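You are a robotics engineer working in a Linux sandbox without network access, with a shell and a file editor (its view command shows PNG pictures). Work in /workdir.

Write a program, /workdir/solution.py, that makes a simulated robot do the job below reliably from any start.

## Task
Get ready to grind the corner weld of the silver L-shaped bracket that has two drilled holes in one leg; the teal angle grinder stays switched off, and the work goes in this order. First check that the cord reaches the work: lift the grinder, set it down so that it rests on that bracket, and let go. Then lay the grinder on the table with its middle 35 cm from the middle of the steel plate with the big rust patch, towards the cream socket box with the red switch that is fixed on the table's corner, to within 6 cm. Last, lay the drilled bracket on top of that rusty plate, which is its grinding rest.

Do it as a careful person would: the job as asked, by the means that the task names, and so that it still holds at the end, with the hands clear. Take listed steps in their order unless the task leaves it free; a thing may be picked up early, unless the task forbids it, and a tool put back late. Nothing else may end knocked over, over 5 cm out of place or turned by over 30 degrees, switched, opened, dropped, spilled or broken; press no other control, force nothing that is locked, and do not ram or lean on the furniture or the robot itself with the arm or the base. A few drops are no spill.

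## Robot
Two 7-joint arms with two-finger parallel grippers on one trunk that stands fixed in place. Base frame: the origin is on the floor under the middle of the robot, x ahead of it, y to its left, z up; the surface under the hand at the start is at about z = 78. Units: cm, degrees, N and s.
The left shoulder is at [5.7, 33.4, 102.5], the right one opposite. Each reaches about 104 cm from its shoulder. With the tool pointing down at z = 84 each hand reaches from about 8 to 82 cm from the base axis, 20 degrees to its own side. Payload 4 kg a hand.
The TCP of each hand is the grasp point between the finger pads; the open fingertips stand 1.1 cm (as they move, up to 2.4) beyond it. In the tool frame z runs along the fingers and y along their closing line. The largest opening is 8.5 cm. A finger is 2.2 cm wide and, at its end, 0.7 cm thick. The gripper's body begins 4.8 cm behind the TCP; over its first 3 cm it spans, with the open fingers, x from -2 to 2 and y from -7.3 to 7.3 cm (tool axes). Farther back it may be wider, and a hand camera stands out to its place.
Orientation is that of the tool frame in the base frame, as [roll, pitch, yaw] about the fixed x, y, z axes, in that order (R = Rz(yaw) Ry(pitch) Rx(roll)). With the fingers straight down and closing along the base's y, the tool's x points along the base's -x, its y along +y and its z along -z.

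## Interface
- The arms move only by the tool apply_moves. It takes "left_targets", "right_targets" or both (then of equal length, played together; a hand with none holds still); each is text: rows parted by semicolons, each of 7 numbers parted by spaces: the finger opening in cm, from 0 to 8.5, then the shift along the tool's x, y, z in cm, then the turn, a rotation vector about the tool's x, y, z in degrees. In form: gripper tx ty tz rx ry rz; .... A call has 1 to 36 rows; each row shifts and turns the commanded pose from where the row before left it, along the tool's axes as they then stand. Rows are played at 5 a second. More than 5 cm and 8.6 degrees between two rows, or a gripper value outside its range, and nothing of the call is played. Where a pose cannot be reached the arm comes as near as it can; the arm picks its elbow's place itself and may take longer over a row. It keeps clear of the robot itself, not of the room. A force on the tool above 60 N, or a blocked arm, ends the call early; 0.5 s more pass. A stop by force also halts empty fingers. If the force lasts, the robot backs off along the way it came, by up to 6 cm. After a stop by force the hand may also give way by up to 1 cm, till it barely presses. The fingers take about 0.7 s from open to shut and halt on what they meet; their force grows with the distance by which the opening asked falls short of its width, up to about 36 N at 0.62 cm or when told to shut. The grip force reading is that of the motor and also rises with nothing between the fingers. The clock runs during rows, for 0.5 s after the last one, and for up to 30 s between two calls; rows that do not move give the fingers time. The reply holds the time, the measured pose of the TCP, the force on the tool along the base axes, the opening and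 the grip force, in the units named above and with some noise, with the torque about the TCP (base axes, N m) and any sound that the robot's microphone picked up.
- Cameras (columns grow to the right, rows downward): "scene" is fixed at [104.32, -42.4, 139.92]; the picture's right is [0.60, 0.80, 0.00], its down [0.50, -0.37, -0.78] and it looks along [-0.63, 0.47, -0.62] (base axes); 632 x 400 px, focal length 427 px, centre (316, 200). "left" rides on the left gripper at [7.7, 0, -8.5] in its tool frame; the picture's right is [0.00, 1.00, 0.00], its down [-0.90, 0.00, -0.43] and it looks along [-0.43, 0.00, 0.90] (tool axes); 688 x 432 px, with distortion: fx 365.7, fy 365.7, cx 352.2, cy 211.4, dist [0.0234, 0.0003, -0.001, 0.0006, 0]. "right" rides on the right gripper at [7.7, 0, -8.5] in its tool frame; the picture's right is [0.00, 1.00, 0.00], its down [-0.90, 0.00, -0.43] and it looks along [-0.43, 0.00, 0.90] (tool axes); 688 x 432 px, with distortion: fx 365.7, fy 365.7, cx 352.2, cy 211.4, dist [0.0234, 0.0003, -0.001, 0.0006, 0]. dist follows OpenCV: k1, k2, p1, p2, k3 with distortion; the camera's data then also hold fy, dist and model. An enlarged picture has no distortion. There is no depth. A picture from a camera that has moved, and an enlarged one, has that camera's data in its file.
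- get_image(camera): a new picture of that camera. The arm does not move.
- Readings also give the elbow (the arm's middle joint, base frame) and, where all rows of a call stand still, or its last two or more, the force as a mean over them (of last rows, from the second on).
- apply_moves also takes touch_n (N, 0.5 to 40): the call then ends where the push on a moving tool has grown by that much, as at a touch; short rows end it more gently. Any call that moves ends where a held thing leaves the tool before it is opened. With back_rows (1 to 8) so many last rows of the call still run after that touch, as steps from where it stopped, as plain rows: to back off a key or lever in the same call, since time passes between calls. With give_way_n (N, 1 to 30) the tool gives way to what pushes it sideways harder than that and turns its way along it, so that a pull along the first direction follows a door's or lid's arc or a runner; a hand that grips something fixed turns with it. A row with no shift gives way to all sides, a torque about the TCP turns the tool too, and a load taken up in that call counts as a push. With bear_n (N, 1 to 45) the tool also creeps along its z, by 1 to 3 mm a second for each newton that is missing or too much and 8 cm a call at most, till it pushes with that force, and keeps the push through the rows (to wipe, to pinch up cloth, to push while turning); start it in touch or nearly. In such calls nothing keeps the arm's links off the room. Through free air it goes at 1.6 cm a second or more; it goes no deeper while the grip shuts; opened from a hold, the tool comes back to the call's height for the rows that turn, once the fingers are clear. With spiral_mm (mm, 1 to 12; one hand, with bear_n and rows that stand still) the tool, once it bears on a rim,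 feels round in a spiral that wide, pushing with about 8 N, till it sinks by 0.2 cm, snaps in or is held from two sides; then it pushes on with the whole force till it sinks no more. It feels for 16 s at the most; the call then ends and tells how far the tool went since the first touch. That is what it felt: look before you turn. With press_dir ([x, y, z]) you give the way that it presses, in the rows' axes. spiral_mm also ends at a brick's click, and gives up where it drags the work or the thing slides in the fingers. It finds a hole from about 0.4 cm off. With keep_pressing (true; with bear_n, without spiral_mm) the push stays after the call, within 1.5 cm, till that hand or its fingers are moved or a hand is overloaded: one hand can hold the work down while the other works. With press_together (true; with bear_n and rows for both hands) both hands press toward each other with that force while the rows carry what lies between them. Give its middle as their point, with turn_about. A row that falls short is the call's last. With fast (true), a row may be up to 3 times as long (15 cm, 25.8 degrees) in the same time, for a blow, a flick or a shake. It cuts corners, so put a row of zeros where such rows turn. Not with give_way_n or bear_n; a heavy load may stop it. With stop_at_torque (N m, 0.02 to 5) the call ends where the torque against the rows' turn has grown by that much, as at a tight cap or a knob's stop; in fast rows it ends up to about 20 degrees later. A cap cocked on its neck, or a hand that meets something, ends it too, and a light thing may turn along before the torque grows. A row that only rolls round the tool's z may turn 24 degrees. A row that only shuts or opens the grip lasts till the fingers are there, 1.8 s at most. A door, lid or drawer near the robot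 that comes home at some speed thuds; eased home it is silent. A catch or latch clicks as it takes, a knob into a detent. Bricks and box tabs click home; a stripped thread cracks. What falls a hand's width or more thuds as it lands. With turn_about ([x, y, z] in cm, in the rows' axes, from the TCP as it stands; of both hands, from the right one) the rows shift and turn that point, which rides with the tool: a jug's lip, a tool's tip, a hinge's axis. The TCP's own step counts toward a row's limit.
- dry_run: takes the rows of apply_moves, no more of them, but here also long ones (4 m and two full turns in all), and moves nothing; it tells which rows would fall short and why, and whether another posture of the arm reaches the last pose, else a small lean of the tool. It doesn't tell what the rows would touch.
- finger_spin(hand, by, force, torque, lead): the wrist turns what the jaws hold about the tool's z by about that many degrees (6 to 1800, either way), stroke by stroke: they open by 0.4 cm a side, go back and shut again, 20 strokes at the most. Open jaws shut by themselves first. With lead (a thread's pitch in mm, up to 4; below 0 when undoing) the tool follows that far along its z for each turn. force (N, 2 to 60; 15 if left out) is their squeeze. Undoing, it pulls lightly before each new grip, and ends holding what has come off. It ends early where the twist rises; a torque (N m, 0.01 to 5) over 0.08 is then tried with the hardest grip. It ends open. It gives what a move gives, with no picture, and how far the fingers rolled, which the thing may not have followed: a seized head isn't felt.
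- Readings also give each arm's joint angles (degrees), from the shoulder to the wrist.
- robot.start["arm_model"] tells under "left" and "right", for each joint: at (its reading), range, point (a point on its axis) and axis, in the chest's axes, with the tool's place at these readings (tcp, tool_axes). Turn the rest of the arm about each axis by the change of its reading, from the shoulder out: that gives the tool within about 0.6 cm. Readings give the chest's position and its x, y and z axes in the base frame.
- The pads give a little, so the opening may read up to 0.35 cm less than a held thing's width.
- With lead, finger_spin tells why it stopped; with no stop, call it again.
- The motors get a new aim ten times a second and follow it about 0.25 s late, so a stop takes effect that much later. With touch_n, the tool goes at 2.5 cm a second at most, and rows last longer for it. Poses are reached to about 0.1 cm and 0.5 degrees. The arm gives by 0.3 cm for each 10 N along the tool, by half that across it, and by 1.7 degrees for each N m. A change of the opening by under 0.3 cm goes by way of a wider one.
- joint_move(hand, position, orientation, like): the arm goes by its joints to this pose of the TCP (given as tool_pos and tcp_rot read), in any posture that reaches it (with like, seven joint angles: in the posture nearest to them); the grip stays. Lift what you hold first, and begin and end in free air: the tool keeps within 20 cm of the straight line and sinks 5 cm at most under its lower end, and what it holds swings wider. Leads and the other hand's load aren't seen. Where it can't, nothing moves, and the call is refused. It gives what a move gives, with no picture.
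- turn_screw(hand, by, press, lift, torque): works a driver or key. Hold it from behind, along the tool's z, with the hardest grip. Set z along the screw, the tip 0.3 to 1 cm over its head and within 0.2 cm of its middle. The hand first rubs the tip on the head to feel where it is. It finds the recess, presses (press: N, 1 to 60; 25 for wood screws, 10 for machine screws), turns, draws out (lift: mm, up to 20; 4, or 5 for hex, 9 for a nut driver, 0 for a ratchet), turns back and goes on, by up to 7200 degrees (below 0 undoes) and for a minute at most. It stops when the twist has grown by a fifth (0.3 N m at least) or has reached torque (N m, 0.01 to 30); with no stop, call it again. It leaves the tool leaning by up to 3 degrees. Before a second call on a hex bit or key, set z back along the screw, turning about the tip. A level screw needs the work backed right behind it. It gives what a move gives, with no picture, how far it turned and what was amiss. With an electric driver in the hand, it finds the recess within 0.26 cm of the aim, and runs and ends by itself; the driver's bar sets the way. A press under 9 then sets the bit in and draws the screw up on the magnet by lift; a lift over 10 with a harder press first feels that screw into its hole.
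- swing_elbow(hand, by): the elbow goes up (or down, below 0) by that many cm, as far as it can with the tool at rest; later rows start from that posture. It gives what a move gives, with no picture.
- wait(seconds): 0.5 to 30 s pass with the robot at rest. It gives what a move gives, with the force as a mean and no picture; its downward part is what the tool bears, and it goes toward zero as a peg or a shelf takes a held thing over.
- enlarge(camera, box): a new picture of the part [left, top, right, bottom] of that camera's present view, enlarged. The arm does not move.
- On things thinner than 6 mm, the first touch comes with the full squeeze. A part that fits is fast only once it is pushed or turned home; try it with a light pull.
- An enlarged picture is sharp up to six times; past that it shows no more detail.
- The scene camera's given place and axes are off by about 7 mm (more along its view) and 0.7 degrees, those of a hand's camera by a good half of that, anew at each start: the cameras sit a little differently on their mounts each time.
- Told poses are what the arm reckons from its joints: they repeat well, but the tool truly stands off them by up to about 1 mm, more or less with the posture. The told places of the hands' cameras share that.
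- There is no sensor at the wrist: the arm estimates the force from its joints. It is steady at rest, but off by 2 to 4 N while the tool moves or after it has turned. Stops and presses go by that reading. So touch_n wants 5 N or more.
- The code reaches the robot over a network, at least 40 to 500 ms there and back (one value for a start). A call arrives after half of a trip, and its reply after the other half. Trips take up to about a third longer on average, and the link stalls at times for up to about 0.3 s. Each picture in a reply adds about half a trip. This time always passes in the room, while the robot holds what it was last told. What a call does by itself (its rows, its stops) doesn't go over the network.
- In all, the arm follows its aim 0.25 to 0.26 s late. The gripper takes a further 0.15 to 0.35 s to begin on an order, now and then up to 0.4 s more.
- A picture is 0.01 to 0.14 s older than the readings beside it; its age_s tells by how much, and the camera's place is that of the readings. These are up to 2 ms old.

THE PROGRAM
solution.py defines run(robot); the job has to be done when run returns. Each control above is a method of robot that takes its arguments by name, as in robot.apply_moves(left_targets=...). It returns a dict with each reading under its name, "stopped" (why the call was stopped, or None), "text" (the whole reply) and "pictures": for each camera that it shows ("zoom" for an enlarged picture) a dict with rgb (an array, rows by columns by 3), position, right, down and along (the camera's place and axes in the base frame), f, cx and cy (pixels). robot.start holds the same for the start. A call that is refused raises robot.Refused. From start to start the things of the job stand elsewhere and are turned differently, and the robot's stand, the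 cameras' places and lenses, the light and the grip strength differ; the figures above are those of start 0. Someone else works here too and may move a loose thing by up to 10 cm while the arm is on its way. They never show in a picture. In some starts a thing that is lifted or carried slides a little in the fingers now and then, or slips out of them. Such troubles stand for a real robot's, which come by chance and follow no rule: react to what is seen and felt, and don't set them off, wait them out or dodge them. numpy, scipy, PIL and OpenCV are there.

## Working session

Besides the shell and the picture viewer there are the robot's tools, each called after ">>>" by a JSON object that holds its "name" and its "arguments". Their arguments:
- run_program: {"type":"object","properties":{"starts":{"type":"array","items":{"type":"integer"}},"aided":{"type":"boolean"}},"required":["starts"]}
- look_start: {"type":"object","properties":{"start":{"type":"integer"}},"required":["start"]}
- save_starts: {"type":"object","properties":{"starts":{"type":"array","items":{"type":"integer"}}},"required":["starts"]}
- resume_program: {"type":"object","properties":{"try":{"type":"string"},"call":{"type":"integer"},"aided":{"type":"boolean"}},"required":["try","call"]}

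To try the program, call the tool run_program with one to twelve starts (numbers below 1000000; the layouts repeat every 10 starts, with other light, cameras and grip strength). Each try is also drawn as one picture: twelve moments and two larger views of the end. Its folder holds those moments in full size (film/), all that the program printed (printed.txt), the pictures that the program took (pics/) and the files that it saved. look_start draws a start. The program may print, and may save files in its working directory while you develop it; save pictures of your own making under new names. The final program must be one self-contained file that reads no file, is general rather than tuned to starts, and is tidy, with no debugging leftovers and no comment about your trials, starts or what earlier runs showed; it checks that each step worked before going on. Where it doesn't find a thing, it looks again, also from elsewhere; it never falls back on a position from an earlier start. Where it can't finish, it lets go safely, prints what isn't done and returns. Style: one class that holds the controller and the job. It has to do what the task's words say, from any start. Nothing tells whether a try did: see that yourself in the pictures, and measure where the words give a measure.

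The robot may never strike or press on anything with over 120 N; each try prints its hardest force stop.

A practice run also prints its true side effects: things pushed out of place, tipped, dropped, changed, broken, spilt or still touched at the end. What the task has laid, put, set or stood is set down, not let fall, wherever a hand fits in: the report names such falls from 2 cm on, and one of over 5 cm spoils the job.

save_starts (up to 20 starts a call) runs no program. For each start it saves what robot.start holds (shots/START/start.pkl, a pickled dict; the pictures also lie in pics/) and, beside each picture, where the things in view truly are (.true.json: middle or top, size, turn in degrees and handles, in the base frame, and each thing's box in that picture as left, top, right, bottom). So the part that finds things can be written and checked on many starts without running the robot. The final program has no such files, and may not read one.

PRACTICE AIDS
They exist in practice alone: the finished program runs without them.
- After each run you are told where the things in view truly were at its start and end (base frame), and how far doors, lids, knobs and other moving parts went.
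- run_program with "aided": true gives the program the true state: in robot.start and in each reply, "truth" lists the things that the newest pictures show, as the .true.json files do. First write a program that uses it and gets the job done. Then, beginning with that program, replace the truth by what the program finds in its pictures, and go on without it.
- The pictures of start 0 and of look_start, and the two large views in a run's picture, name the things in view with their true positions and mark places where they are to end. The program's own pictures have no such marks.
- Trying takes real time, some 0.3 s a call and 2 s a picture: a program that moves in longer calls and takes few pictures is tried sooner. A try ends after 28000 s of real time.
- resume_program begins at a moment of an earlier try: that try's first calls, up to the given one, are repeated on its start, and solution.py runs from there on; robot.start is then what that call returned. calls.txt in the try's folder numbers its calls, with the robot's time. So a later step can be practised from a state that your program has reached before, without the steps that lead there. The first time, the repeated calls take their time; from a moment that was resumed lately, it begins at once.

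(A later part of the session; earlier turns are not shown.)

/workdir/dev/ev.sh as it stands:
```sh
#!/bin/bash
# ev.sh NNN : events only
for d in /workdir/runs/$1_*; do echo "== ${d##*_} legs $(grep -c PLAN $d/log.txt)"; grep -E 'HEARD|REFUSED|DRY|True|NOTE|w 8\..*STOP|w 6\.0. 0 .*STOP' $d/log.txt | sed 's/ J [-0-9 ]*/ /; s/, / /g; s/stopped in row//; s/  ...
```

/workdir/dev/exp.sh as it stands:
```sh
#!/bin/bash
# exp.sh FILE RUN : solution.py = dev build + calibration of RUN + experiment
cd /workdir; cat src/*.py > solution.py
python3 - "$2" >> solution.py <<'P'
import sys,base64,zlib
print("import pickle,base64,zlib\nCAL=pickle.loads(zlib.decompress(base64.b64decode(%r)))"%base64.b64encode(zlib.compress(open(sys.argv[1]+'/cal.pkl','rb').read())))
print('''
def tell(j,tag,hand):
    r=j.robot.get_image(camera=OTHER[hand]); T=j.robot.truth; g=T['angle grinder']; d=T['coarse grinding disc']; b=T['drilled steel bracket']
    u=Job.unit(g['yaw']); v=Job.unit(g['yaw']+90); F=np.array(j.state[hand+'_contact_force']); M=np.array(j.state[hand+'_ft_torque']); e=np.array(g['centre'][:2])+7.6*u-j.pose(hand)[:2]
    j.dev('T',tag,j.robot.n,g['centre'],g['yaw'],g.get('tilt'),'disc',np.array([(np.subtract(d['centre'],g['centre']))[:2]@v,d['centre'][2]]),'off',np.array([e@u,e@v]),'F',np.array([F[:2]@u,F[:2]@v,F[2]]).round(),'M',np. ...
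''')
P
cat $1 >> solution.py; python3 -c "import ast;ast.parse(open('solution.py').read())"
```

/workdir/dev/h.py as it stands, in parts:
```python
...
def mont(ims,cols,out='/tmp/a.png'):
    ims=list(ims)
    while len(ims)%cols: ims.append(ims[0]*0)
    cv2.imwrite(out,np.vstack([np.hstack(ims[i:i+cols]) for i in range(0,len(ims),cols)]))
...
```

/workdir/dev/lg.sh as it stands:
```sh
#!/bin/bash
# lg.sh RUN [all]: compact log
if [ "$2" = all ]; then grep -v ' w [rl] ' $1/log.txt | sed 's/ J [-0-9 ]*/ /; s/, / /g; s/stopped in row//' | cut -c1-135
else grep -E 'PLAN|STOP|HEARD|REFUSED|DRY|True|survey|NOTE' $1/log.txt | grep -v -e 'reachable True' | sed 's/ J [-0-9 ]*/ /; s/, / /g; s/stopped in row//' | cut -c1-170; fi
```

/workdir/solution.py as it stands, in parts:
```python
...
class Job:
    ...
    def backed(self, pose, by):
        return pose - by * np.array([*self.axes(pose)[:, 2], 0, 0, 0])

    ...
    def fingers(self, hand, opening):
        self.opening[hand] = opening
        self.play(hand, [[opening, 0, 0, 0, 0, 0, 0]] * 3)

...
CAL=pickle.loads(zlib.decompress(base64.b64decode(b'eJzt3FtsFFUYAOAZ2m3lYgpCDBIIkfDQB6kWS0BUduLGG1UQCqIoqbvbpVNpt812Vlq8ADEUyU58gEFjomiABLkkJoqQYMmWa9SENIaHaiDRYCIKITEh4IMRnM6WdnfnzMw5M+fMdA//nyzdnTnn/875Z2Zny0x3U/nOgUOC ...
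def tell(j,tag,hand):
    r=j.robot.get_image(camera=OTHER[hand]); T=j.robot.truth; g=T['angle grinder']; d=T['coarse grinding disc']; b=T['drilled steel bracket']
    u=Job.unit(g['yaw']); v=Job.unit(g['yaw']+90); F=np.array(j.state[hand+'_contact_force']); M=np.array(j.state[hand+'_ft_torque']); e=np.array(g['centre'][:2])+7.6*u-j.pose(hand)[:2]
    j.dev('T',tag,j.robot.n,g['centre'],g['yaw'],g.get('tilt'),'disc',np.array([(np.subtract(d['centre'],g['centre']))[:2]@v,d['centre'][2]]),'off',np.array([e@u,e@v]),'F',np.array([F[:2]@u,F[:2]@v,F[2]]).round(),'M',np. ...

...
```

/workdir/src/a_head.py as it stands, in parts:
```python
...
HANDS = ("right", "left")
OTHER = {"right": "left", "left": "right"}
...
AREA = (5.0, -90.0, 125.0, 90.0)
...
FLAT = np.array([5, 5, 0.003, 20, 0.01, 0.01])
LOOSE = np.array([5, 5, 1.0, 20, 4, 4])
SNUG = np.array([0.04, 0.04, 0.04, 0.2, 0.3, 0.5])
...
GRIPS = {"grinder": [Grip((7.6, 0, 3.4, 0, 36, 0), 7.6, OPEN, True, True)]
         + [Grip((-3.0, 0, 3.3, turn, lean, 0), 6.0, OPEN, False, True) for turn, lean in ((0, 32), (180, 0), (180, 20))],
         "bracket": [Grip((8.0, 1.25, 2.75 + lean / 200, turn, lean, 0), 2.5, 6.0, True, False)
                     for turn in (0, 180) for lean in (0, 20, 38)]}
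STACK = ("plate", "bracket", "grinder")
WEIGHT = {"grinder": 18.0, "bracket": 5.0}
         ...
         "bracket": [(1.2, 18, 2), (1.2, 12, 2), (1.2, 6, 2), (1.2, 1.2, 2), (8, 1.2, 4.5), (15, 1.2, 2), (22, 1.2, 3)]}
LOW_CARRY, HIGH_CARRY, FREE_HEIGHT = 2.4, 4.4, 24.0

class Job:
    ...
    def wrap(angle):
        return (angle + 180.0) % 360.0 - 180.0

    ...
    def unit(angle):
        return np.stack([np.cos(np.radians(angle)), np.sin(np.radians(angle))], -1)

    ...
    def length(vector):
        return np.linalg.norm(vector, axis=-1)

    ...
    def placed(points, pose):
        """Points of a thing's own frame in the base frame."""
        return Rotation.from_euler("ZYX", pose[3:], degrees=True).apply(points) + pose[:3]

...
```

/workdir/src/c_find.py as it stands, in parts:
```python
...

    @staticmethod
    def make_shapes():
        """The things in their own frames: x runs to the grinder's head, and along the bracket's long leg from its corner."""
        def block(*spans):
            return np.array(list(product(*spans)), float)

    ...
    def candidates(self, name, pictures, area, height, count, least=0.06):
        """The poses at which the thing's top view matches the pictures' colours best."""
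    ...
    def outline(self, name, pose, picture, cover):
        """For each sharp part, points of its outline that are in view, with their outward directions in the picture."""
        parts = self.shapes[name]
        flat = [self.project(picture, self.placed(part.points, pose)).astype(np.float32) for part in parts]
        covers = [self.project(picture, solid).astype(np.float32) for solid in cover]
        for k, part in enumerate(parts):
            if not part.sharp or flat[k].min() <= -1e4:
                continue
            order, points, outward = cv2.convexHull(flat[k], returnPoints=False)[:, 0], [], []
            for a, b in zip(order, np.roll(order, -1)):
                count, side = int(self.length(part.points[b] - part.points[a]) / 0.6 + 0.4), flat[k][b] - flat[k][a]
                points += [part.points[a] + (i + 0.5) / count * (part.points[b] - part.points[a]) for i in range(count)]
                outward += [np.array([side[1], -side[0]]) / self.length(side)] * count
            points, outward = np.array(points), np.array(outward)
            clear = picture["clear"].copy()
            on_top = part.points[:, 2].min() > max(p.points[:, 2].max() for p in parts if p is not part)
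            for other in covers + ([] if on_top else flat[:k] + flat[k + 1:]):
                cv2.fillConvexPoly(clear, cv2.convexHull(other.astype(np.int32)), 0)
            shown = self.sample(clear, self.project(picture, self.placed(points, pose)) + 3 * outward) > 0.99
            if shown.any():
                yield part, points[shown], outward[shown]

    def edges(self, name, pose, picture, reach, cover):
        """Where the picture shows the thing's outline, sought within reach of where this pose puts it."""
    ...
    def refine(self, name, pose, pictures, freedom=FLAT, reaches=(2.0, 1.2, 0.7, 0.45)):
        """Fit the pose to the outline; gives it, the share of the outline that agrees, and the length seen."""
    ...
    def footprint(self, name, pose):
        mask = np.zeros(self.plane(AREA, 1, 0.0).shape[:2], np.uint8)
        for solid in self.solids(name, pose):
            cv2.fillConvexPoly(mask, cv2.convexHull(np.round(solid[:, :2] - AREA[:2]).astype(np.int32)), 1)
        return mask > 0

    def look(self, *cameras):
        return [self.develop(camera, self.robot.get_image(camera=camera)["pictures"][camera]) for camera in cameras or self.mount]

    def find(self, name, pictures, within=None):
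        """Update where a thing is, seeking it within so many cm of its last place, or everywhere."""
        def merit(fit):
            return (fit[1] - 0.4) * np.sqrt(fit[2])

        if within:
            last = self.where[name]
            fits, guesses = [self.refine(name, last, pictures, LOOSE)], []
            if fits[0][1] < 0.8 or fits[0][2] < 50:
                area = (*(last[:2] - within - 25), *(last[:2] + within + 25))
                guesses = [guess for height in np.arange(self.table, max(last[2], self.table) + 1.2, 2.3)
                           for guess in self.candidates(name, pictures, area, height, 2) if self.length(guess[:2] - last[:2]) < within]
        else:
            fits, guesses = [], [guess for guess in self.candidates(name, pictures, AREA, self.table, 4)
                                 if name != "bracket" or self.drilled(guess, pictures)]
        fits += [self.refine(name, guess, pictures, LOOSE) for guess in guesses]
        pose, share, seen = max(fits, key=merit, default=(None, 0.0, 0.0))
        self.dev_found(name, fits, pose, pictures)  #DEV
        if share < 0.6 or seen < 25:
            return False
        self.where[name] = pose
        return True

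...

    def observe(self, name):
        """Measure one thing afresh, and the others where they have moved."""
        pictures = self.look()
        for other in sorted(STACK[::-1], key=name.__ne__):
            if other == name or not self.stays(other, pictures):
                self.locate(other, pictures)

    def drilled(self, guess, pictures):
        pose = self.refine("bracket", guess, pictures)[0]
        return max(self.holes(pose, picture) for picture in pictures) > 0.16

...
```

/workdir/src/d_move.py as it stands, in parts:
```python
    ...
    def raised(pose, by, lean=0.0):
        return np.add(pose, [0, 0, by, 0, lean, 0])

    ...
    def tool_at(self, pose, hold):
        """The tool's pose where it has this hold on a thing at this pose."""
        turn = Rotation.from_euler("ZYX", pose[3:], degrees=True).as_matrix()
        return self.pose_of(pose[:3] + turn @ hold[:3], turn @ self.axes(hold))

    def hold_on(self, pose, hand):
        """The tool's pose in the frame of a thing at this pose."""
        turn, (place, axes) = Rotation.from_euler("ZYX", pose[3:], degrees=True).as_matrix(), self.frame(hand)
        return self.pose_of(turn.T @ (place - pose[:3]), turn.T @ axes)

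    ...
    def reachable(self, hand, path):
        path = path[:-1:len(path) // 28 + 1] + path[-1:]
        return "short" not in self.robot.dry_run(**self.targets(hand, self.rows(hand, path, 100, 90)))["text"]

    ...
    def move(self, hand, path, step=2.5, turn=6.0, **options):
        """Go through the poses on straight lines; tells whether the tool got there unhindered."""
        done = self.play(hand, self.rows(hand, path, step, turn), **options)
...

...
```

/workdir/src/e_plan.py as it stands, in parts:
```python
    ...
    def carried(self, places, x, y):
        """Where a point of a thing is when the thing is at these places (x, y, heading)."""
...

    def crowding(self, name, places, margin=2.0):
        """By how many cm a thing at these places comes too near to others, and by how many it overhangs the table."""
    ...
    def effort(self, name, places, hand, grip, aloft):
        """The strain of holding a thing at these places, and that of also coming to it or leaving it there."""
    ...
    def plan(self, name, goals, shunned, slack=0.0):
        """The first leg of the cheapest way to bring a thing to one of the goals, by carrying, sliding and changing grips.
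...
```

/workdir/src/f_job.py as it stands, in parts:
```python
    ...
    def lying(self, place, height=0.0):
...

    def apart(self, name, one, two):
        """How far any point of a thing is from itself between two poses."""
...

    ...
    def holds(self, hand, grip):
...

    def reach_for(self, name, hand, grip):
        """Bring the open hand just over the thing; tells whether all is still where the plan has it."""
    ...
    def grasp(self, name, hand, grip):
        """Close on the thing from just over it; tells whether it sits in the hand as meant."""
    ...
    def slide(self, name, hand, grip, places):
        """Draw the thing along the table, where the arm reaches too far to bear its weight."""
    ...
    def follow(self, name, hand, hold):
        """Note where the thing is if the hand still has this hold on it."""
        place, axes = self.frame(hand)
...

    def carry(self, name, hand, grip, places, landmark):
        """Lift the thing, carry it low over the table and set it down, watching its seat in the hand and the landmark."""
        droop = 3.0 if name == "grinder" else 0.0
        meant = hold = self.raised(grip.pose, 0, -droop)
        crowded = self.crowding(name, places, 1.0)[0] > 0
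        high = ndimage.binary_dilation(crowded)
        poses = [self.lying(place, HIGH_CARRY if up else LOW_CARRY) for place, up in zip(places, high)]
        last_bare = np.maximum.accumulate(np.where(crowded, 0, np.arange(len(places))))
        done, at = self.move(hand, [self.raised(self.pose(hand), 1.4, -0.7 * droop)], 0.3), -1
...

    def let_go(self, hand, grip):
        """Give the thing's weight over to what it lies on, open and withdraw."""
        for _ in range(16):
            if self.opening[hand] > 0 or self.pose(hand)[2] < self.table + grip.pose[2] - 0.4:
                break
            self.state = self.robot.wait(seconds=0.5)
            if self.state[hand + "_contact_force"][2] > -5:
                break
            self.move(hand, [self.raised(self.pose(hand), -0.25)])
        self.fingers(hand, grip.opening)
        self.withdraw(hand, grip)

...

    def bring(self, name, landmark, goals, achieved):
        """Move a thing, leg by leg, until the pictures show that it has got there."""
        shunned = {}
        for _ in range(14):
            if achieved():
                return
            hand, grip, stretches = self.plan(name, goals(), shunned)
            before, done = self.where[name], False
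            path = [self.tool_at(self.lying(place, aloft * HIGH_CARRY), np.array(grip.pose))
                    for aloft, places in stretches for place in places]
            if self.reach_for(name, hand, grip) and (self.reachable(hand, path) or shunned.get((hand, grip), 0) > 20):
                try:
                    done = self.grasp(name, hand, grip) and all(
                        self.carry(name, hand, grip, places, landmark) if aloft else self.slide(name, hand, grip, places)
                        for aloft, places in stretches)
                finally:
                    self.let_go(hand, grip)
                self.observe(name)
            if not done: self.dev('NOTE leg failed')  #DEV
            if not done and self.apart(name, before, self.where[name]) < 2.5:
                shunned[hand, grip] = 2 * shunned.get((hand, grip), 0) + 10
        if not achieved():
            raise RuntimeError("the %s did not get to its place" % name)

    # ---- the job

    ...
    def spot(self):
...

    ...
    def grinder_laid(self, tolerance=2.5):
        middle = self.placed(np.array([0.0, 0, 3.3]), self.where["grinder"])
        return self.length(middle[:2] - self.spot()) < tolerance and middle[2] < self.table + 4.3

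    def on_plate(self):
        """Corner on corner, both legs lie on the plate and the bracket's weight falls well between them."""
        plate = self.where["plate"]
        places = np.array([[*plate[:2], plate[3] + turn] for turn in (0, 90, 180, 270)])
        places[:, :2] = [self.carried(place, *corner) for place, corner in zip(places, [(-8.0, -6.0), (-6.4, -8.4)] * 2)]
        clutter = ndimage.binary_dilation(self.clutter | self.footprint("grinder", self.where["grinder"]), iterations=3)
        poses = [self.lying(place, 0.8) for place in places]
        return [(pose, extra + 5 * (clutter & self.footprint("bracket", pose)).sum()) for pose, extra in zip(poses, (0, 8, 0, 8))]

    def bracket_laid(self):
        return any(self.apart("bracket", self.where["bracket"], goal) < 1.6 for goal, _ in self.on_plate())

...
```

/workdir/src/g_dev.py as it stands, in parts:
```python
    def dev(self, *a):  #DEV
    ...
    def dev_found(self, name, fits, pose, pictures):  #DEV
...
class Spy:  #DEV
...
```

```bash
cd /workdir && grep ^T runs/026*/log.txt | sed 's/, / /g' | cut -c1-170; python3 -c "
import sys; sys.path.insert(0,'dev')
from h import *
mont([np.clip(255*(cv2.imread(f)/255.)**.6,0,255).astype(np.uint8) for f in sorted(glob.glob('runs/026*/z_*.png'))],2)"
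```

```text
T a4 2 [45.5 -4.8 89.9] -9.0 1 disc [-0.09 94.5] off [0.05 0.01] F [0.0 -0.0 -20.0] M [-0.01 -0.79 0.13] b -83.0
T b4 4 [48.4 13.9 89.9] -28.0 1 disc [-0.11 94.6] off [0.07 -0.06] F [2.0 1.0 -18.0] M [-0.27 -0.63 0.11] b -83.0
T back4 8 [45.2 -4.7 89.6] -10.0 1 disc [-0.09 94.3] off [-0.05 -0.01] F [1.0 0.0 -18.0] M [-0.14 -0.58 0.04] b -83.0
T a0 10 [45.4 -4.9 85.9] -9.0 1 disc [-0.01 90.6] off [0.07 0.01] F [1.0 1.0 -18.0] M [0.01 -0.52 0.0] b -83.0
T f0.3 12 [46.3 0.9 85.8] -15.0 1 disc [0.07 90.5] off [0.04 -0.02] F [1.0 -0.0 -18.0] M [0.04 -0.58 0.27] b -83.0
T f0.5 14 [46.9 4.7 85.9] -19.0 1 disc [-0.04 90.5] off [0.07 0.19] F [-1.0 0.0 -19.0] M [-0.07 -0.94 0.09] b -83.0
T f0.6 16 [47.2 6.6 85.5] -21.0 1 disc [0.04 90.2] off [0.08 -0.11] F [0.0 -1.0 -17.0] M [0.04 -0.51 0.27] b -83.0
T f0.7 18 [47.5 8.3 85.8] -23.0 1 disc [-0.0 90.5] off [0.08 0.03] F [0.0 -2.0 -20.0] M [0.2 -0.54 0.39] b -84.0
T f0.8 20 [47.9 10.4 85.7] -25.0 1 disc [-0.05 90.3] off [0.05 0.05] F [1.0 -2.0 -18.0] M [-0.17 -0.55 0.37] b -85.0
T f0.9 22 [48.2 12.2 85.8] -27.0 1 disc [-0.09 90.4] off [0.01 0.09] F [1.0 -2.0 -19.0] M [-0.08 -0.66 0.48] b -87.0
T f1.0 24 [48.5 14.1 85.8] -29.0 1 disc [0.09 90.5] off [0.07 -0.0] F [0.0 -2.0 -17.0] M [0.0 -0.42 0.13] b -87.0
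T back0 28 [45.3 -4.7 85.6] -10.0 1 disc [-0.01 90.3] off [0.03 -0.02] F [0.0 -1.0 -17.0] M [0.17 -0.67 0.29] b -87.0
```

View /tmp/a.png

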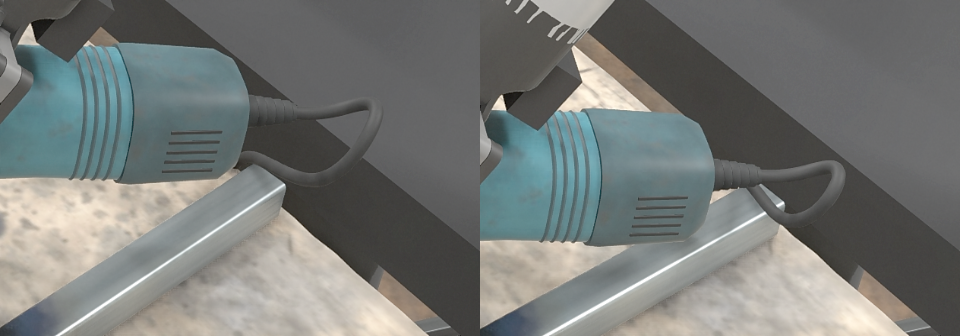

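```bash
cd /workdir
python3 - <<'E'
def sub(f,a,b):
    s=open(f).read(); assert s.count(a)==1,(f,a,s.count(a)); open(f,'w').write(s.replace(a,b))
def between(f,a,b,new):
    s=open(f).read(); i=s.index(a); k=s.index(b,i); open(f,'w').write(s[:i]+new+s[k:])
f='src/a_head.py'
sub(f,'2.4, 4.4, 24.0','2.4, 5.8, 24.0')
sub(f,'''STACK = (''','''GRINDER_MIDDLE, ON_ITS_SIDE = np.array([0.0, 0.0, 3.3]), 78.0
STACK = (''')
f='src/c_find.py'
between(f,'    def find(self','    def observe(self','''    def rolled(self, pose, roll):
        """The grinder at the same place on the table, turned to this angle about its length."""
        middle = self.placed(GRINDER_MIDDLE, pose)
        middle[2] = self.table + np.interp(abs(roll), (0, 40, ON_ITS_SIDE), (3.3, 4.1, 3.85))
        turned = np.array([0, 0, 0, pose[3], 0, roll])
        turned[:3] = middle - self.placed(GRINDER_MIDDLE, turned)
        return turned

    def find(self, name, pictures, within=None, freedom=LOOSE):
        """Update where a thing is, seeking it within so many cm of its last place, or everywhere."""
        def merit(fit):
            return (fit[1] - 0.4) * np.sqrt(fit[2])

        if within:
            last = self.where[name]
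            fits, guesses = [self.refine(name, last, pictures, freedom)], []
            if fits[0][1] < 0.8 or fits[0][2] < 50:
                area = (*(last[:2] - within - 25), *(last[:2] + within + 25))
                guesses = [guess for height in np.arange(self.table, max(last[2], self.table) + 1.2, 2.3)
                           for guess in self.candidates(name, pictures, area, height, 2) if self.length(guess[:2] - last[:2]) < within]
        else:
            fits, guesses = [], [guess for guess in self.candidates(name, pictures, AREA, self.table, 4)
                                 if name != "bracket" or self.drilled(guess, pictures)]
        fits = sorted(fits + [self.refine(name, guess, pictures, freedom) for guess in guesses], key=merit, reverse=True)
        if name == "grinder" and fits and fits[0][1] < 0.85:
            fits += [self.refine(name, self.rolled(fit[0], side * ON_ITS_SIDE), pictures, freedom) for fit in fits[:2] for side in (-1, 1)]
        pose, share, seen = max(fits, key=merit, default=(None, 0.0, 0.0))
        self.dev_found(name, fits, pose, pictures)  #DEV
        if share < 0.6 or seen < 25:
            return False
        self.where[name] = pose
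        return True

    def stays(self, name, pictures, freedom=LOOSE):
        """Whether the pictures leave the thing's noted pose standing; where they show another, that is noted."""
        noted = self.where[name]
        _, share, seen = self.refine(name, noted, pictures, SNUG, (0.7, 0.45))
        self.dev('  stays', name, share, seen)  #DEV
        if share > 0.7 or seen < 15:
            return True
        if not self.find(name, pictures, 18, freedom):
            return share > 0.4
        if self.apart(name, noted, self.where[name]) > 1.2:
            self.dev('NOTE changed', name, self.where[name] - noted)  #DEV
            return False
        self.where[name] = noted
        return True

''')
f='src/f_job.py'
between(f,'    def carry(self','    def let_go(self','''    def moved_along(self, pose, before, after):
        """The pose that keeps its place beside a thing that has shifted on the table."""
        turn, (x, y) = after[3] - before[3], pose[:2] - before[:2]
        return np.array([*self.carried(np.array([*after[:2], turn]), x, y), pose[2], pose[3] + turn, 0.0, 0.0])

    def carry(self, name, hand, grip, places, landmark):
        """Lift the thing, carry it low over the table and set it down, watching its seat in the hand and the landmark."""
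        droop = 3.0 if name == "grinder" else 0.0
        meant = hold = self.raised(grip.pose, 0, -droop)
        crowded = self.crowding(name, places, 1.0)[0] > 0
        poses = [self.lying(place, HIGH_CARRY if high else LOW_CARRY) for place, high in zip(places, ndimage.binary_dilation(crowded))]
        last_bare, end = np.maximum.accumulate(np.where(crowded, 0, np.arange(len(places)))), len(places) - 1
        onto_landmark = (self.footprint(name, poses[end]) & self.footprint(landmark, self.where[landmark])).any()
        done, at = self.move(hand, [self.raised(self.pose(hand), 1.4, -0.7 * droop)], 0.3), -1
        for stop in sorted({0, last_bare[end], end}):
            path = [self.tool_at(pose, hold) for pose in poses[at + 1:stop + 1]]
            done, at = done and self.move(hand, path, 1.5 if stop else 0.5, 4.0) and self.holds(hand, grip), stop
            self.follow(name, hand, hold)
            if not done:
                break
            pictures = self.look(OTHER[hand], "scene") if name == "grinder" else self.look()
            noted, landing = dict(self.where), stop == end and onto_landmark
            if not self.stays(name, pictures):
                hold = self.hold_on(self.where[name], hand)
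                firm = self.length(hold[:3] - meant[:3]) < 1.6 and np.abs(self.wrap(hold[3:] - meant[3:])).max() < 10
                done = self.where[name] is not noted[name] and (firm or landing and self.apart(name, noted[name], self.where[name]) < 6)
            if not self.stays(landmark, pictures, FLAT):
                if onto_landmark:
                    poses[end] = self.moved_along(poses[end], noted[landmark], self.where[landmark])
                done = done and 0 < self.apart(landmark, noted[landmark], self.where[landmark]) < 5
            self.dev('hold', hold - meant, '' if done else 'NOTE abort')  #DEV
            if not done:
                if last_bare[stop] < stop:
                    self.move(hand, [self.tool_at(pose, hold) for pose in poses[last_bare[stop]:stop][::-1]], 1.5, 4.0)
                break
        if done:
            done = self.move(hand, [self.raised(self.tool_at(poses[end], hold), 0, droop)], 0.5, 2.0)
        if self.state[hand + "_gripper_width"] > 0.7 * grip.width:
            here = self.pose(hand)
            self.move(hand, [self.raised(here, self.table + grip.pose[2] - 0.8 - here[2])], 0.25, touch_n=5 + 0.7 * WEIGHT[name])
        self.follow(name, hand, hold)
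        return done and self.holds(hand, grip)

''')
between(f,'    def bring(self','    # ---- the job','''    def set_upright(self):
        """Roll a grinder that has tipped on its side back, holding its body by the edges."""
        pose = self.where["grinder"]
        side, place = np.sign(pose[5]), self.rolled(pose, 0.0)[[0, 1, 3]]
        hand, grip = min(product(HANDS, GRIPS["grinder"][1:]), key=lambda way: self.effort("grinder", place, *way, False)[1])
        aslant = self.tool_at(np.array([*GRINDER_MIDDLE, 0, 0, -45 * side]), self.raised(grip.pose, 0.8 - GRINDER_MIDDLE[2]))
        grip = grip._replace(pose=tuple(aslant), width=6.8)
        if self.reach_for("grinder", hand, grip):
            if self.grasp("grinder", hand, grip):
                pose, path = self.where["grinder"], []
                for roll in np.linspace(pose[5], 10 * side, 6)[1:]:
                    path.append(self.tool_at(self.rolled(pose, roll), aslant))
                    path[-1][:2] += 3.6 * np.radians(pose[5] - roll) * self.unit(pose[3] + 90)
                self.move(hand, path, 0.5, 3.0, touch_n=32)
                self.follow("grinder", hand, aslant)
            self.let_go(hand, grip)
            self.observe("grinder")

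    def bring(self, name, landmark, goals, achieved):
        """Move a thing, leg by leg, until it has been set down and the pictures show that it has got there."""
        shunned, settled = {}, True
        for _ in range(16):
            if settled and achieved():
                return
            if name == "grinder" and abs(self.where[name][5]) > 45:
                self.set_upright()
                continue
            hand, grip, stretches = self.plan(name, goals(), shunned)
            before, done = self.where[name], False
            path = [self.tool_at(self.lying(place, aloft * HIGH_CARRY), np.array(grip.pose))
                    for aloft, places in stretches for place in places]
            if self.reach_for(name, hand, grip) and (self.reachable(hand, path) or shunned.get((hand, grip), 0) > 20):
                try:
                    if self.grasp(name, hand, grip):
                        settled = done = all(self.carry(name, hand, grip, places, landmark) if aloft
                                             else self.slide(name, hand, grip, places) for aloft, places in stretches)
                finally:
                    self.let_go(hand, grip)
                self.observe(name)
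            if not done: self.dev('NOTE leg failed')  #DEV
            if not done and self.apart(name, before, self.where[name]) < 2.5:
                shunned[hand, grip] = 2 * shunned.get((hand, grip), 0) + 10
        if not achieved():
            raise RuntimeError("the %s did not get to its place" % name)

''')
sub(f,'''        middle = self.placed(np.array([0.0, 0, 3.3]), self.where["grinder"])
        return self.length(middle[:2] - self.spot()) < tolerance and middle[2] < self.table + 4.3
''','''        middle, roll = self.placed(GRINDER_MIDDLE, self.where["grinder"]), self.where["grinder"][5]
        return self.length(middle[:2] - self.spot()) < tolerance and middle[2] < self.table + 4.3 and abs(roll) < 45
''')
sub(f,'[(-8.0, -6.0), (-6.4, -8.4)] * 2','[(-8.8, -6.8), (-6.8, -8.8)] * 2')
sub(f,'(0, 8, 0, 8)','(0, 15, 0, 15)')
sub(f,'goal) < 1.6 for goal','goal) < 1.3 for goal')
E
cat > /tmp/e3.py <<'E'
def run(robot):
    j=Job(Spy(robot)); j.__dict__.update(CAL); h='left'; j.robot.h=h
    j.where['grinder']=np.array([38,18.2,80.5,136,0,0.])
    j.observe('grinder')
    j.bring("grinder", "bracket", j.across_bracket, j.grinder_rests)
    tell(j,'end',h)
E
dev/exp.sh /tmp/e3.py runs/018_start201
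```

```text
(no output)
```

>>> {"name": "resume_program", "arguments": {"try": "018_start201", "call": 80, "aided": true}}

```text
start 201: the program ran to its end; ended at 333 s after 64 calls; force stops 0; side effects: none; picture: runs/027_start201/film.png
truly, at the start (base frame, cm): angle grinder middle [79.5, -20.0, 81.3], turned 177.0 degrees; drilled steel bracket middle [33.5, 15.0, 79.3], turned -83.0 degrees; work table top [60.0, 10.0, 78.0], turned -90.0 degrees; rusty base plate middle [57.1, 17.4, 78.4], turned -90.0 degrees; fine grinding disc middle [50.0, -50.0, 78.9], turned -90.0 degrees; steel bracket middle [50.7, 44.1, 79.3], turned -83.0 degrees; coarse grinding disc middle [68.1, -19.4, 86.3], turned 177.0 degrees
truly, at the end (base frame, cm): angle grinder middle [41.3, 19.2, 83.9], turned 124.0 degrees; drilled steel bracket middle [34.3, 16.1, 79.3], turned -83.0 degrees; work table top [60.0, 10.0, 78.0], turned -90.0 degrees; rusty base plate middle [57.1, 17.4, 78.4], turned -90.0 degrees; coarse grinding disc middle [34.8, 28.6, 88.9], turned 124.0 degrees; grinder switch middle [42.8, 22.9, 83.6], slid to -0.0 (shut 0.0, open 1.0); weld spatter middle [38.0, 40.9, 78.1], turned -130.0 degrees; fine grinding disc middle [50.0, -50.0, 78.9], turned -90.0 degrees; steel bracket middle [50.7, 44.1, 79.3], turned -83.0 degrees
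truly, parts that move: grinder switch slides from 0 (shut) to 10 (open) mm: -0 at the start, -0 to -0 on the way, -0 at the end; spindle lock button slides from 0 (shut) to 4 (open) mm: -0 at the start, -0 to -0 on the way, -0 at the end
```

```bash
cd /workdir && dev/lg.sh runs/027* all | grep -v -E 'stays (plate|bracket)' | head -60
```

```text
  find grinder [36.72 11.47 81.09 125.76 -4.59 -78.61] 0.64/204 0.63/204 0.48/199 0.40/198 0.07/219 0.72/211 0.56/190 0.73/210 0.56/190
#4 220.6 j l 39.94 46.98 113.84 -62.2 -64.8 F 2 0 -1 w 8.53 0 
#5 225.2 j r 35.03 -2.17 101.93 122.5 -37.6 F 2 3 0 w 8.53 0 
  find grinder [36.65 11.43 81.27 124.46 -3.99 -77.84] 0.80/202 0.73/199 0.72/198 0.51/214 0.41/222 0.80/202 0.53/198 0.81/202 0.53/197
#9 232.8 a r 34.83 -2.02 90.54 144.2 -30.0 F -1 4 2 w 8.53 0 
  find grinder [36.57 11.39 81.27 124.55 -3.99 -77.84] 0.79/49 err [2.47 1.89 2.67 -2.45]
#11 234.5 a r 34.75 0.15 88.46 144.0 -30.2 F -1 3 1 w 8.53 0 
#12 239.8 a r 35.23 6.72 82.49 143.9 -30.1 F 0 0 1 w 8.53 0 
  stays grinder 0.67 90.6
  find grinder [36.5 11.95 81.39 124.01 -5.14 -75.12] 0.63/95 0.59/90 0.58/86 0.37/91 0.34/73 0.61/94 0.48/76 0.62/93 0.47/78 err [2.4 
#15 245.8 a r 35.35 6.75 82.58 143.9 -30.2 F 2 1 2 w 6.43 39 
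#16 251.6 a r 39.45 9.48 82.5 106.2 -26.3 F -2 -7 10 w 6.39 38 
#18 255.5 a r 39.3 9.59 82.62 106.5 -26.4 F -1 0 1 w 8.47 0 
#19 256.4 a r 39.31 9.59 82.62 106.5 -26.4 F -1 0 1 w 8.47 0 
#20 257.6 a r 39.46 9.67 82.67 105.6 -26.3 F 1 0 2 w 8.53 0 STOP  2 (right hand): the force 
#21 258.6 a r 39.19 9.57 82.67 106.4 -26.3 F 1 0 1 w 8.53 0 
#22 259.5 a r 39.33 9.66 82.6 106.7 -26.7 F 1 0 4 w 8.53 0 
#23 262.4 a r 42.03 8.92 85.4 106.4 -26.3 F 0 1 -2 w 8.53 0 
#24 264.6 a r 46.85 7.97 90.3 106.3 -26.4 F -2 2 -1 w 8.53 0 
#25 266.5 a r 46.97 7.76 102.03 126.2 -32.2 F -2 1 -3 w 8.53 0 
  find grinder [37.97 11.89 78.64 121.82 -1.48 -17.02] 0.93/163 err [0.67 0.59 0.14 -0.18]
  find bracket [45.29 27.22 78.09 187.32 0.55 -0.08] 0.96/167 err [-0.1 -0.18 0.09 -0.68]
NOTE changed bracket [0.65 1.24 0.17 0.89 0.74 0.5]
  find bracket [45.29 27.22 78.11 187.31 0.71 -0.1] 0.96/166 err [-0.09 -0.18 0.11 -0.69]
PLAN grinder 54.7 l0A>[41 19 124]
#29 274.0 j r 39.99 -46.98 113.97 62.2 -64.9 F -2 -2 -2 w 8.53 0 
#30 289.1 j l 34.56 10.04 101.96 121.2 -37.6 F 0 1 0 w 8.53 0 
  find grinder [38.01 11.88 78.66 121.7 -1.47 -17.82] 0.90/217 err [0.71 0.58 0.16 -0.3]
#34 292.2 a l 34.49 10.01 91.13 134.6 -35.5 F 1 0 1 w 8.53 0 
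  find grinder [38.05 11.85 78.66 121.59 -1.47 -17.82] 0.83/53 err [0.75 0.55 0.16 -0.41]
#37 294.1 a l 34.25 11.9 88.89 134.5 -35.5 F 1 0 1 w 8.53 0 
#38 299.4 a l 33.29 17.71 82.16 134.4 -35.6 F 0 0 -1 w 8.53 0 
  stays grinder 0.94 78.6
#41 302.3 a l 33.29 17.67 82.18 134.3 -35.6 F -1 1 -1 w 7.62 38 
#42 304.0 a l 33.26 17.81 83.1 133.7 -34.7 F -2 1 -20 w 7.62 39 
#43 306.6 a l 33.99 18.29 87.61 121.8 -31.7 F -2 0 -20 w 7.62 38 
  stays grinder 0.98 76.8
hold [0.0 0.0 0.0 0.0 0.0 0.0] 
#46 309.5 a l 37.1 25.56 87.16 124.3 -32.8 F -1 -1 -19 w 7.62 39 
  stays grinder 0.93 79.8
hold [0.0 0.0 0.0 0.0 0.0 0.0] 
#49 311.3 a l 36.98 25.51 87.1 124.3 -36.0 F -1 0 -18 w 7.62 39 
#50 315.2 a l 36.97 25.53 84.16 124.4 -34.2 F 0 0 -15 w 7.62 39 STOP  16 (left hand): the force 
#52 317.3 a l 36.98 25.6 84.13 124.8 -34.1 F 0 1 -12 w 7.62 39 
#54 319.5 a l 37.01 25.59 84.13 124.7 -34.1 F -3 0 -4 w 7.62 39 
#56 323.2 a l 37.03 25.48 84.15 124.7 -34.1 F 0 1 0 w 8.53 0 
#57 324.5 a l 37.58 24.78 83.73 124.7 -34.3 F -2 5 2 w 8.53 0 
#58 327.6 a l 38.82 22.64 87.41 124.6 -34.5 F -1 -2 0 w 8.53 0 
#59 329.5 a l 40.98 19.33 93.23 124.2 -33.8 F 0 -1 0 w 8.53 0 
#60 331.0 a l 40.94 19.36 101.99 124.7 -34.0 F 0 -2 -1 w 8.53 0 
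  find grinder [41.2 19.24 80.56 124.19 -0.59 -0.73] 0.96/219 err [-0.1 0.04 -0.04 0.19]
T end 64 [41.3 19.2 83.9] 124.0 3 disc [0.13 88.9] off [7.27 -0.21] F [-2.0 1.0 -1.0] M [-0.14 -0.37 -0.11] b -83.0
```

```bash
cd /workdir && cat > dev/ed.py <<'E'
def sub(f,a,b):
    f='/workdir/src/'+f; s=open(f).read(); assert s.count(a)==1,(f,a,s.count(a)); open(f,'w').write(s.replace(a,b))
def between(f,a,b,new):
    f='/workdir/src/'+f; s=open(f).read(); i=s.index(a); k=s.index(b,i); open(f,'w').write(s[:i]+new+s[k:])
E
PYTHONPATH=dev python3 - <<'E'
from ed import *
sub('c_find.py','''            if not part.sharp or flat[k].min() <= -1e4:
''','''            on_top = part.points[:, 2].min() > max(p.points[:, 2].max() for p in parts if p is not part)
            if not part.sharp or flat[k].min() <= -1e4 or on_top and self.tipped(pose):
''')
sub('c_find.py','''            clear = picture["clear"].copy()
            on_top = part.points[:, 2].min() > max(p.points[:, 2].max() for p in parts if p is not part)
''','''            clear = picture["clear"].copy()
''')
sub('c_find.py','''    def rolled(self''','''    @staticmethod
    def tipped(pose):
        return abs(pose[5]) > 45

    def rolled(self''')
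sub('f_job.py','abs(self.where[name][5]) > 45','self.tipped(self.where[name])')
sub('f_job.py','''        middle, roll = self.placed(GRINDER_MIDDLE, self.where["grinder"]), self.where["grinder"][5]
''','''        pose = self.where["grinder"]
        middle = self.placed(GRINDER_MIDDLE, pose)
''')
sub('f_job.py','abs(roll) < 45','not self.tipped(pose)')
sub('f_job.py','width=6.8','width=6.5')
E
cat > /tmp/e4.py <<'E'
class Test(Job):
    def survey(self):
        Job.survey(self); self.mode=int(round(self.where['bracket'][0]))//5%3; self.rng=np.random.default_rng(int(self.table*1000)); self.blind=None; self.late=False
        self.dev('NOTE mode',self.mode)
        if self.where['bracket'][0]>52:
            self.mode='tip'; pose=self.where['grinder']; side=1; place=pose[[0,1,3]]
            hand, grip = min(product(HANDS, GRIPS["grinder"][1:]), key=lambda way: self.effort("grinder", place, *way, False)[1])
            aslant = self.tool_at(np.array([*GRINDER_MIDDLE, 0, 0, -32 * side]), self.raised(grip.pose, 0.8 - GRINDER_MIDDLE[2])); grip = grip._replace(pose=tuple(aslant), width=6.4)
            self.reach_for('grinder',hand,GRIPS['grinder'][1]._replace(pose=tuple(self.raised(GRIPS['grinder'][1].pose,5)+np.array([0,0,0,aslant[3]-0,0,0])))); pose=self.where['grinder']
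            t=self.tool_at(pose,aslant); self.move(hand,[self.backed(t,12)]); self.move(hand,[t],.5,touch_n=10); self.fingers(hand,0); path=[]
            for roll in np.linspace(0,66,6)[1:]:
                path.append(self.tool_at(self.rolled(pose, roll), aslant)); path[-1][:2] += 3.6 * np.radians(-roll) * self.unit(pose[3] + 90)
            self.move(hand,path,.5,3.); self.let_go(hand,grip); self.observe('grinder'); self.dev('NOTE tipped',self.where['grinder'])
        else: self.mode='early' if self.where['bracket'][0]>47 else 'late'
    def spoil(self,n,d):
        a=self.rng.uniform(0,360); self.where[n]=self.where[n]+np.array([*(d*self.unit(a)),0,self.rng.uniform(-15,15),0,0]); self.dev('NOTE spoil',n,d*self.unit(a))
    def stays(self,name,*a):
        return True if name==self.blind else Job.stays(self,name,*a)
    def grasp(self,name,*a):
        if self.late: self.late=False; self.spoil(name,self.rng.uniform(3,8))
        r=Job.grasp(self,name,*a)
        if r: self.blind=None
        return r
    def bring(self,name,landmark,goals,achieved):
        if not achieved():
            if self.mode=='early': self.spoil(name,10); self.spoil(landmark,10)
            if self.mode=='late': self.spoil(landmark,self.rng.choice([2.5,7])); self.blind=landmark; self.late=True
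        Job.bring(self,name,landmark,goals,achieved); self.blind=None
def run(robot):
    Test(Spy(robot)).run()
E
cat src/*.py /tmp/e4.py > solution.py
```

```text
(no output)
```

>>> {"name": "run_program", "arguments": {"starts": [404,405,400,406], "aided": true}}

```text
start 404: the program ran to its end; ended at 465 s after 244 calls; force stops 0; side effects: none; picture: runs/028_start404/film.png
truly, at the start (base frame, cm): angle grinder middle [65.0, -21.5, 81.3], turned 70.0 degrees; drilled steel bracket middle [43.5, 10.0, 79.3], turned -83.0 degrees; work table top [70.0, 5.0, 78.0], turned -90.0 degrees; rusty base plate middle [64.6, 12.7, 78.4], turned -90.0 degrees; weld spatter middle [47.9, 35.9, 78.1], turned -130.0 degrees; steel bracket middle [60.7, 39.1, 79.3], turned -83.0 degrees; coarse grinding disc middle [68.9, -10.8, 86.3], turned 70.0 degrees; grinder switch middle [68.9, -20.6, 81.0], slid to -0.0 (shut 0.0, open 1.0); spindle lock button middle [67.9, -11.0, 78.8], slid to -0.0 (shut 0.0, open 0.4)
truly, at the end (base frame, cm): angle grinder middle [82.3, -19.3, 81.3], turned 7.0 degrees; drilled steel bracket middle [67.5, 9.2, 80.0], turned 0.0 degrees; work table top [70.0, 5.0, 78.0], turned -90.0 degrees; rusty base plate middle [64.6, 12.7, 78.4], turned -90.0 degrees; steel bracket middle [60.7, 39.1, 79.3], turned -83.0 degrees; fine grinding disc middle [60.0, -55.0, 78.9], turned -90.0 degrees; steel bracket middle [61.9, 63.9, 79.3], turned -70.0 degrees
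truly, parts that move: grinder switch slides from 0 (shut) to 10 (open) mm: -0 at the start, -0 to 0.1 on the way, -0 at the end; spindle lock button slides from 0 (shut) to 4 (open) mm: -0 at the start, -0 to -0 on the way, -0 at the end
The job is done.

start 405: the program ran to its end; ended at 388 s after 190 calls; force stops 0; side effects: none; picture: runs/028_start405/film.png
truly, at the start (base frame, cm): angle grinder middle [65.4, -34.8, 81.3], turned 9.0 degrees; drilled steel bracket middle [38.5, 10.0, 79.3], turned -83.0 degrees; work table top [65.0, 5.0, 78.0], turned -90.0 degrees; rusty base plate middle [68.0, 13.0, 78.4], turned -90.0 degrees; fine grinding disc middle [55.0, -55.0, 78.9], turned -90.0 degrees; weld spatter middle [43.0, 35.9, 78.1], turned -130.0 degrees; steel bracket middle [55.7, 39.1, 79.3], turned -83.0 degrees; fibre sanding disc middle [76.2, -58.5, 78.1], turned -90.0 degrees
truly, at the end (base frame, cm): angle grinder middle [82.2, -19.3, 81.3], turned 0.0 degrees; drilled steel bracket middle [38.5, 10.0, 79.3], turned -83.0 degrees; work table top [65.0, 5.0, 78.0], turned -90.0 degrees; rusty base plate middle [68.0, 13.0, 78.4], turned -90.0 degrees; steel bracket middle [55.7, 39.1, 79.3], turned -83.0 degrees; weld spatter middle [43.0, 35.9, 78.1], turned -130.0 degrees; fine grinding disc middle [55.0, -55.0, 78.9], turned -90.0 degrees; steel bracket middle [57.0, 63.9, 79.3], turned -70.0 degrees
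truly, parts that move: grinder switch slides from 0 (shut) to 10 (open) mm: -0 at the start, -0 to -0 on the way, -0 at the end
Stopped: things did not stay where they were laid. Not done: lay the bracket on the plate.

start 400: the program ran to its end; ended at 378 s after 185 calls; force stops 0; side effects: none; picture: runs/028_start400/film.png
truly, at the start (base frame, cm): angle grinder middle [66.9, -15.7, 81.3], turned -82.0 degrees; drilled steel bracket middle [33.5, 10.0, 79.3], turned -83.0 degrees; work table top [60.0, 5.0, 78.0], turned -90.0 degrees; rusty base plate middle [57.3, 18.1, 78.4], turned -90.0 degrees; grinder switch middle [63.9, -18.3, 81.0], slid to -0.0 (shut 0.0, open 1.0); coarse grinding disc middle [68.5, -27.0, 86.3], turned -82.0 degrees; weld spatter middle [38.0, 35.9, 78.1], turned -130.0 degrees; steel bracket middle [50.7, 39.1, 79.3], turned -83.0 degrees
truly, at the end (base frame, cm): angle grinder middle [72.0, -13.3, 81.3], turned -27.0 degrees; drilled steel bracket middle [33.5, 10.0, 79.3], turned -83.0 degrees; work table top [60.0, 5.0, 78.0], turned -90.0 degrees; rusty base plate middle [57.3, 18.1, 78.4], turned -90.0 degrees; steel bracket middle [50.7, 39.1, 79.3], turned -83.0 degrees; fine grinding disc middle [50.0, -55.0, 78.9], turned -90.0 degrees; weld spatter middle [38.0, 35.9, 78.1], turned -130.0 degrees; steel bracket middle [52.0, 63.9, 79.3], turned -70.0 degrees
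truly, parts that move: grinder switch slides from 0 (shut) to 10 (open) mm: -0 at the start, -0 to -0 on the way, -0 at the end
Stopped: things did not stay where they were laid. Not done: lay the bracket on the plate.

start 406: the program ran to its end; ended at 547 s after 295 calls; force stops 0; side effects: none; picture: runs/028_start406/film.png
truly, at the start (base frame, cm): angle grinder middle [37.8, -45.8, 81.3], turned 91.0 degrees; drilled steel bracket middle [33.5, 10.0, 79.3], turned -83.0 degrees; work table top [60.0, 5.0, 78.0], turned -90.0 degrees; rusty base plate middle [64.8, 3.4, 78.4], turned -90.0 degrees; coarse grinding disc middle [37.6, -34.4, 86.3], turned 91.0 degrees; grinder switch middle [41.1, -43.6, 81.0], slid to -0.0 (shut 0.0, open 1.0); fine grinding disc middle [50.0, -55.0, 78.9], turned -90.0 degrees; steel bracket middle [50.7, 39.1, 79.3], turned -83.0 degrees; fibre sanding disc middle [73.2, -53.1, 78.2], turned -60.0 degrees; fibre sanding disc middle [74.1, -54.1, 78.4], turned -20.0 degrees; fibre sanding disc middle [71.2, -58.4, 78.1], turned -90.0 degrees; small bolt middle [83.6, -45.0, 78.4], turned -90.0 degrees
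truly, at the end (base frame, cm): angle grinder middle [79.8, -28.0, 81.3], turned -28.0 degrees; drilled steel bracket middle [68.1, -0.1, 80.0], turned 0.0 degrees; work table top [60.0, 5.0, 78.0], turned -90.0 degrees; rusty base plate middle [64.8, 3.4, 78.4], turned -90.0 degrees; steel bracket middle [50.7, 39.1, 79.3], turned -83.0 degrees; fine grinding disc middle [50.0, -55.0, 78.9], turned -90.0 degrees; weld spatter middle [37.9, 35.9, 78.1], turned -130.0 degrees; steel bracket middle [51.9, 63.9, 79.3], turned -70.0 degrees
truly, parts that move: grinder switch slides from 0 (shut) to 10 (open) mm: -0 at the start, -0 to -0 on the way, -0 at the end
The job is done.
```

```bash
cd /workdir; dev/ev.sh 028
```

```text
== start400 legs 5
NOTE mode 0
NOTE spoil bracket [-1.4 2.07]
NOTE spoil grinder [5.43 0.25]
#34 96.4 a l 73.01 -19.05 87.1 -80.3 -36.4 F 3 3 0 w 8.52 0 STOP  10
NOTE leg failed
NOTE changed bracket [1.26 -1.99 -0.0 -5.67 0.0 -0.0]
#72 167.2 a l 44.44 9.6 83.53 -38.2 -32.0 F 1 -2 1 w 8.52 0 STOP  2
NOTE spoil plate [1.09 -2.25]
NOTE spoil grinder [-2.2 -4.09]
#90 196.2 a l 40.5 7.35 88.58 -29.4 -36.3 F 0 1 2 w 8.52 0 STOP  10
NOTE leg failed
NOTE changed plate [-1.3 1.97 -0.0 6.72 -0.0 -0.0]
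NOTE spoil plate [5.94 -3.71]
NOTE changed plate [-5.74 3.79 -0.06 13.86 -1.63 -1.43]
NOTE spoil plate [-4.3 5.52]
NOTE changed plate [4.31 -5.53 -0.02 8.67 0.1 0.26]
NOTE spoil plate [5.38 4.48]
NOTE changed plate [-5.4 -4.56 0.08 -0.01 -0.55 -0.51]
NOTE spoil plate [-6.88 -1.3]
NOTE changed plate [6.91 1.4 -0.09 9.08 0.67 0.63]
== start404 legs 5
NOTE mode 2
NOTE tipped [66.55 -21.31 81.11 52.26 -3.94 76.61]
#135 271.1 a l 54.34 10.69 83.87 -30.1 -35.8 F 0 0 -1 w 8.52 0 STOP  2
NOTE changed grinder [1.06 0.34 -1.13 -4.7 -0.48 0.56]
NOTE changed grinder [0.05 0.57 -0.24 -2.46 -1.68 0.06]
NOTE changed plate [-0.32 0.2 -0.49 -0.16 0.69 -9.17]
== start405 legs 6
NOTE mode 1
NOTE spoil grinder [4.37 -8.99]
NOTE spoil bracket [7.49 6.63]
NOTE changed bracket [-7.44 -6.75 -0.07 4.15 -0.36 0.68]
NOTE leg failed
#73 171.5 a l 51.28 -8.1 81.74 -21.2 -36.0 F -2 2 -2 w 8.53 0 STOP  23
NOTE spoil grinder [-9.69 -2.45]
NOTE spoil plate [8.81 -4.73]
NOTE changed plate [-8.88 4.63 0.1 -9.03 -1.3 0.4]
NOTE leg failed
NOTE spoil bracket [-9.94 1.1]
NOTE spoil plate [9.22 3.88]
NOTE changed plate [-9.23 -3.81 -0.1 -3.23 1.74 -0.28]
NOTE spoil bracket [-9.31 -3.65]
NOTE spoil plate [-5.76 8.18]
NOTE changed plate [5.76 -8.19 -0.01 6.94 0.13 -0.01]
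NOTE spoil bracket [9.06 -4.24]
NOTE spoil plate [4.65 -8.85]
NOTE changed plate [-4.65 8.87 -0.0 2.75 -0.06 0.06]
NOTE spoil bracket [-7.15 6.99]
NOTE spoil plate [9.12 -4.11]
NOTE changed plate [-9.12 4.08 0.01 -11.0 -0.13 -0.21]
== start406 legs 9
NOTE mode 0
NOTE spoil bracket [1.41 -2.07]
NOTE spoil grinder [-1.4 7.51]
#34 86.9 a r 36.13 -36.22 88.53 102.5 -35.8 F 0 0 3 w 8.55 1 STOP  3
NOTE leg failed
NOTE changed bracket [-1.34 1.94 0.0 -11.92 -0.0 -0.0]
hold [0.0 0.0 0.0 0.0 0.0 0.0] NOTE abort
NOTE leg failed
NOTE spoil plate [0.16 2.49]
NOTE spoil grinder [-2.62 2.21]
NOTE changed grinder [2.77 -1.67 -0.44 365.02 -0.1 -0.08]
NOTE leg failed
NOTE changed plate [-0.04 -2.55 0.0 -11.09 0.0 -0.0]
#183 348.9 a l 48.71 -6.56 81.22 -21.5 -35.8 F 1 0 0 w 8.53 0 STOP  3
NOTE spoil plate [3.23 6.21]
NOTE changed plate [-3.23 -6.17 -0.05 -1.47 0.14 -0.04]
NOTE spoil plate [-0.81 2.37]
NOTE spoil bracket [5.76 1.41]
#246 471.0 a r 41.8 21.44 82.73 -0.8 -20.1 F 0 1 1 w 6.03 0 STOP  20
NOTE leg failed
NOTE changed plate [0.86 -2.36 0.0 3.32 0.0 -0.0]
```

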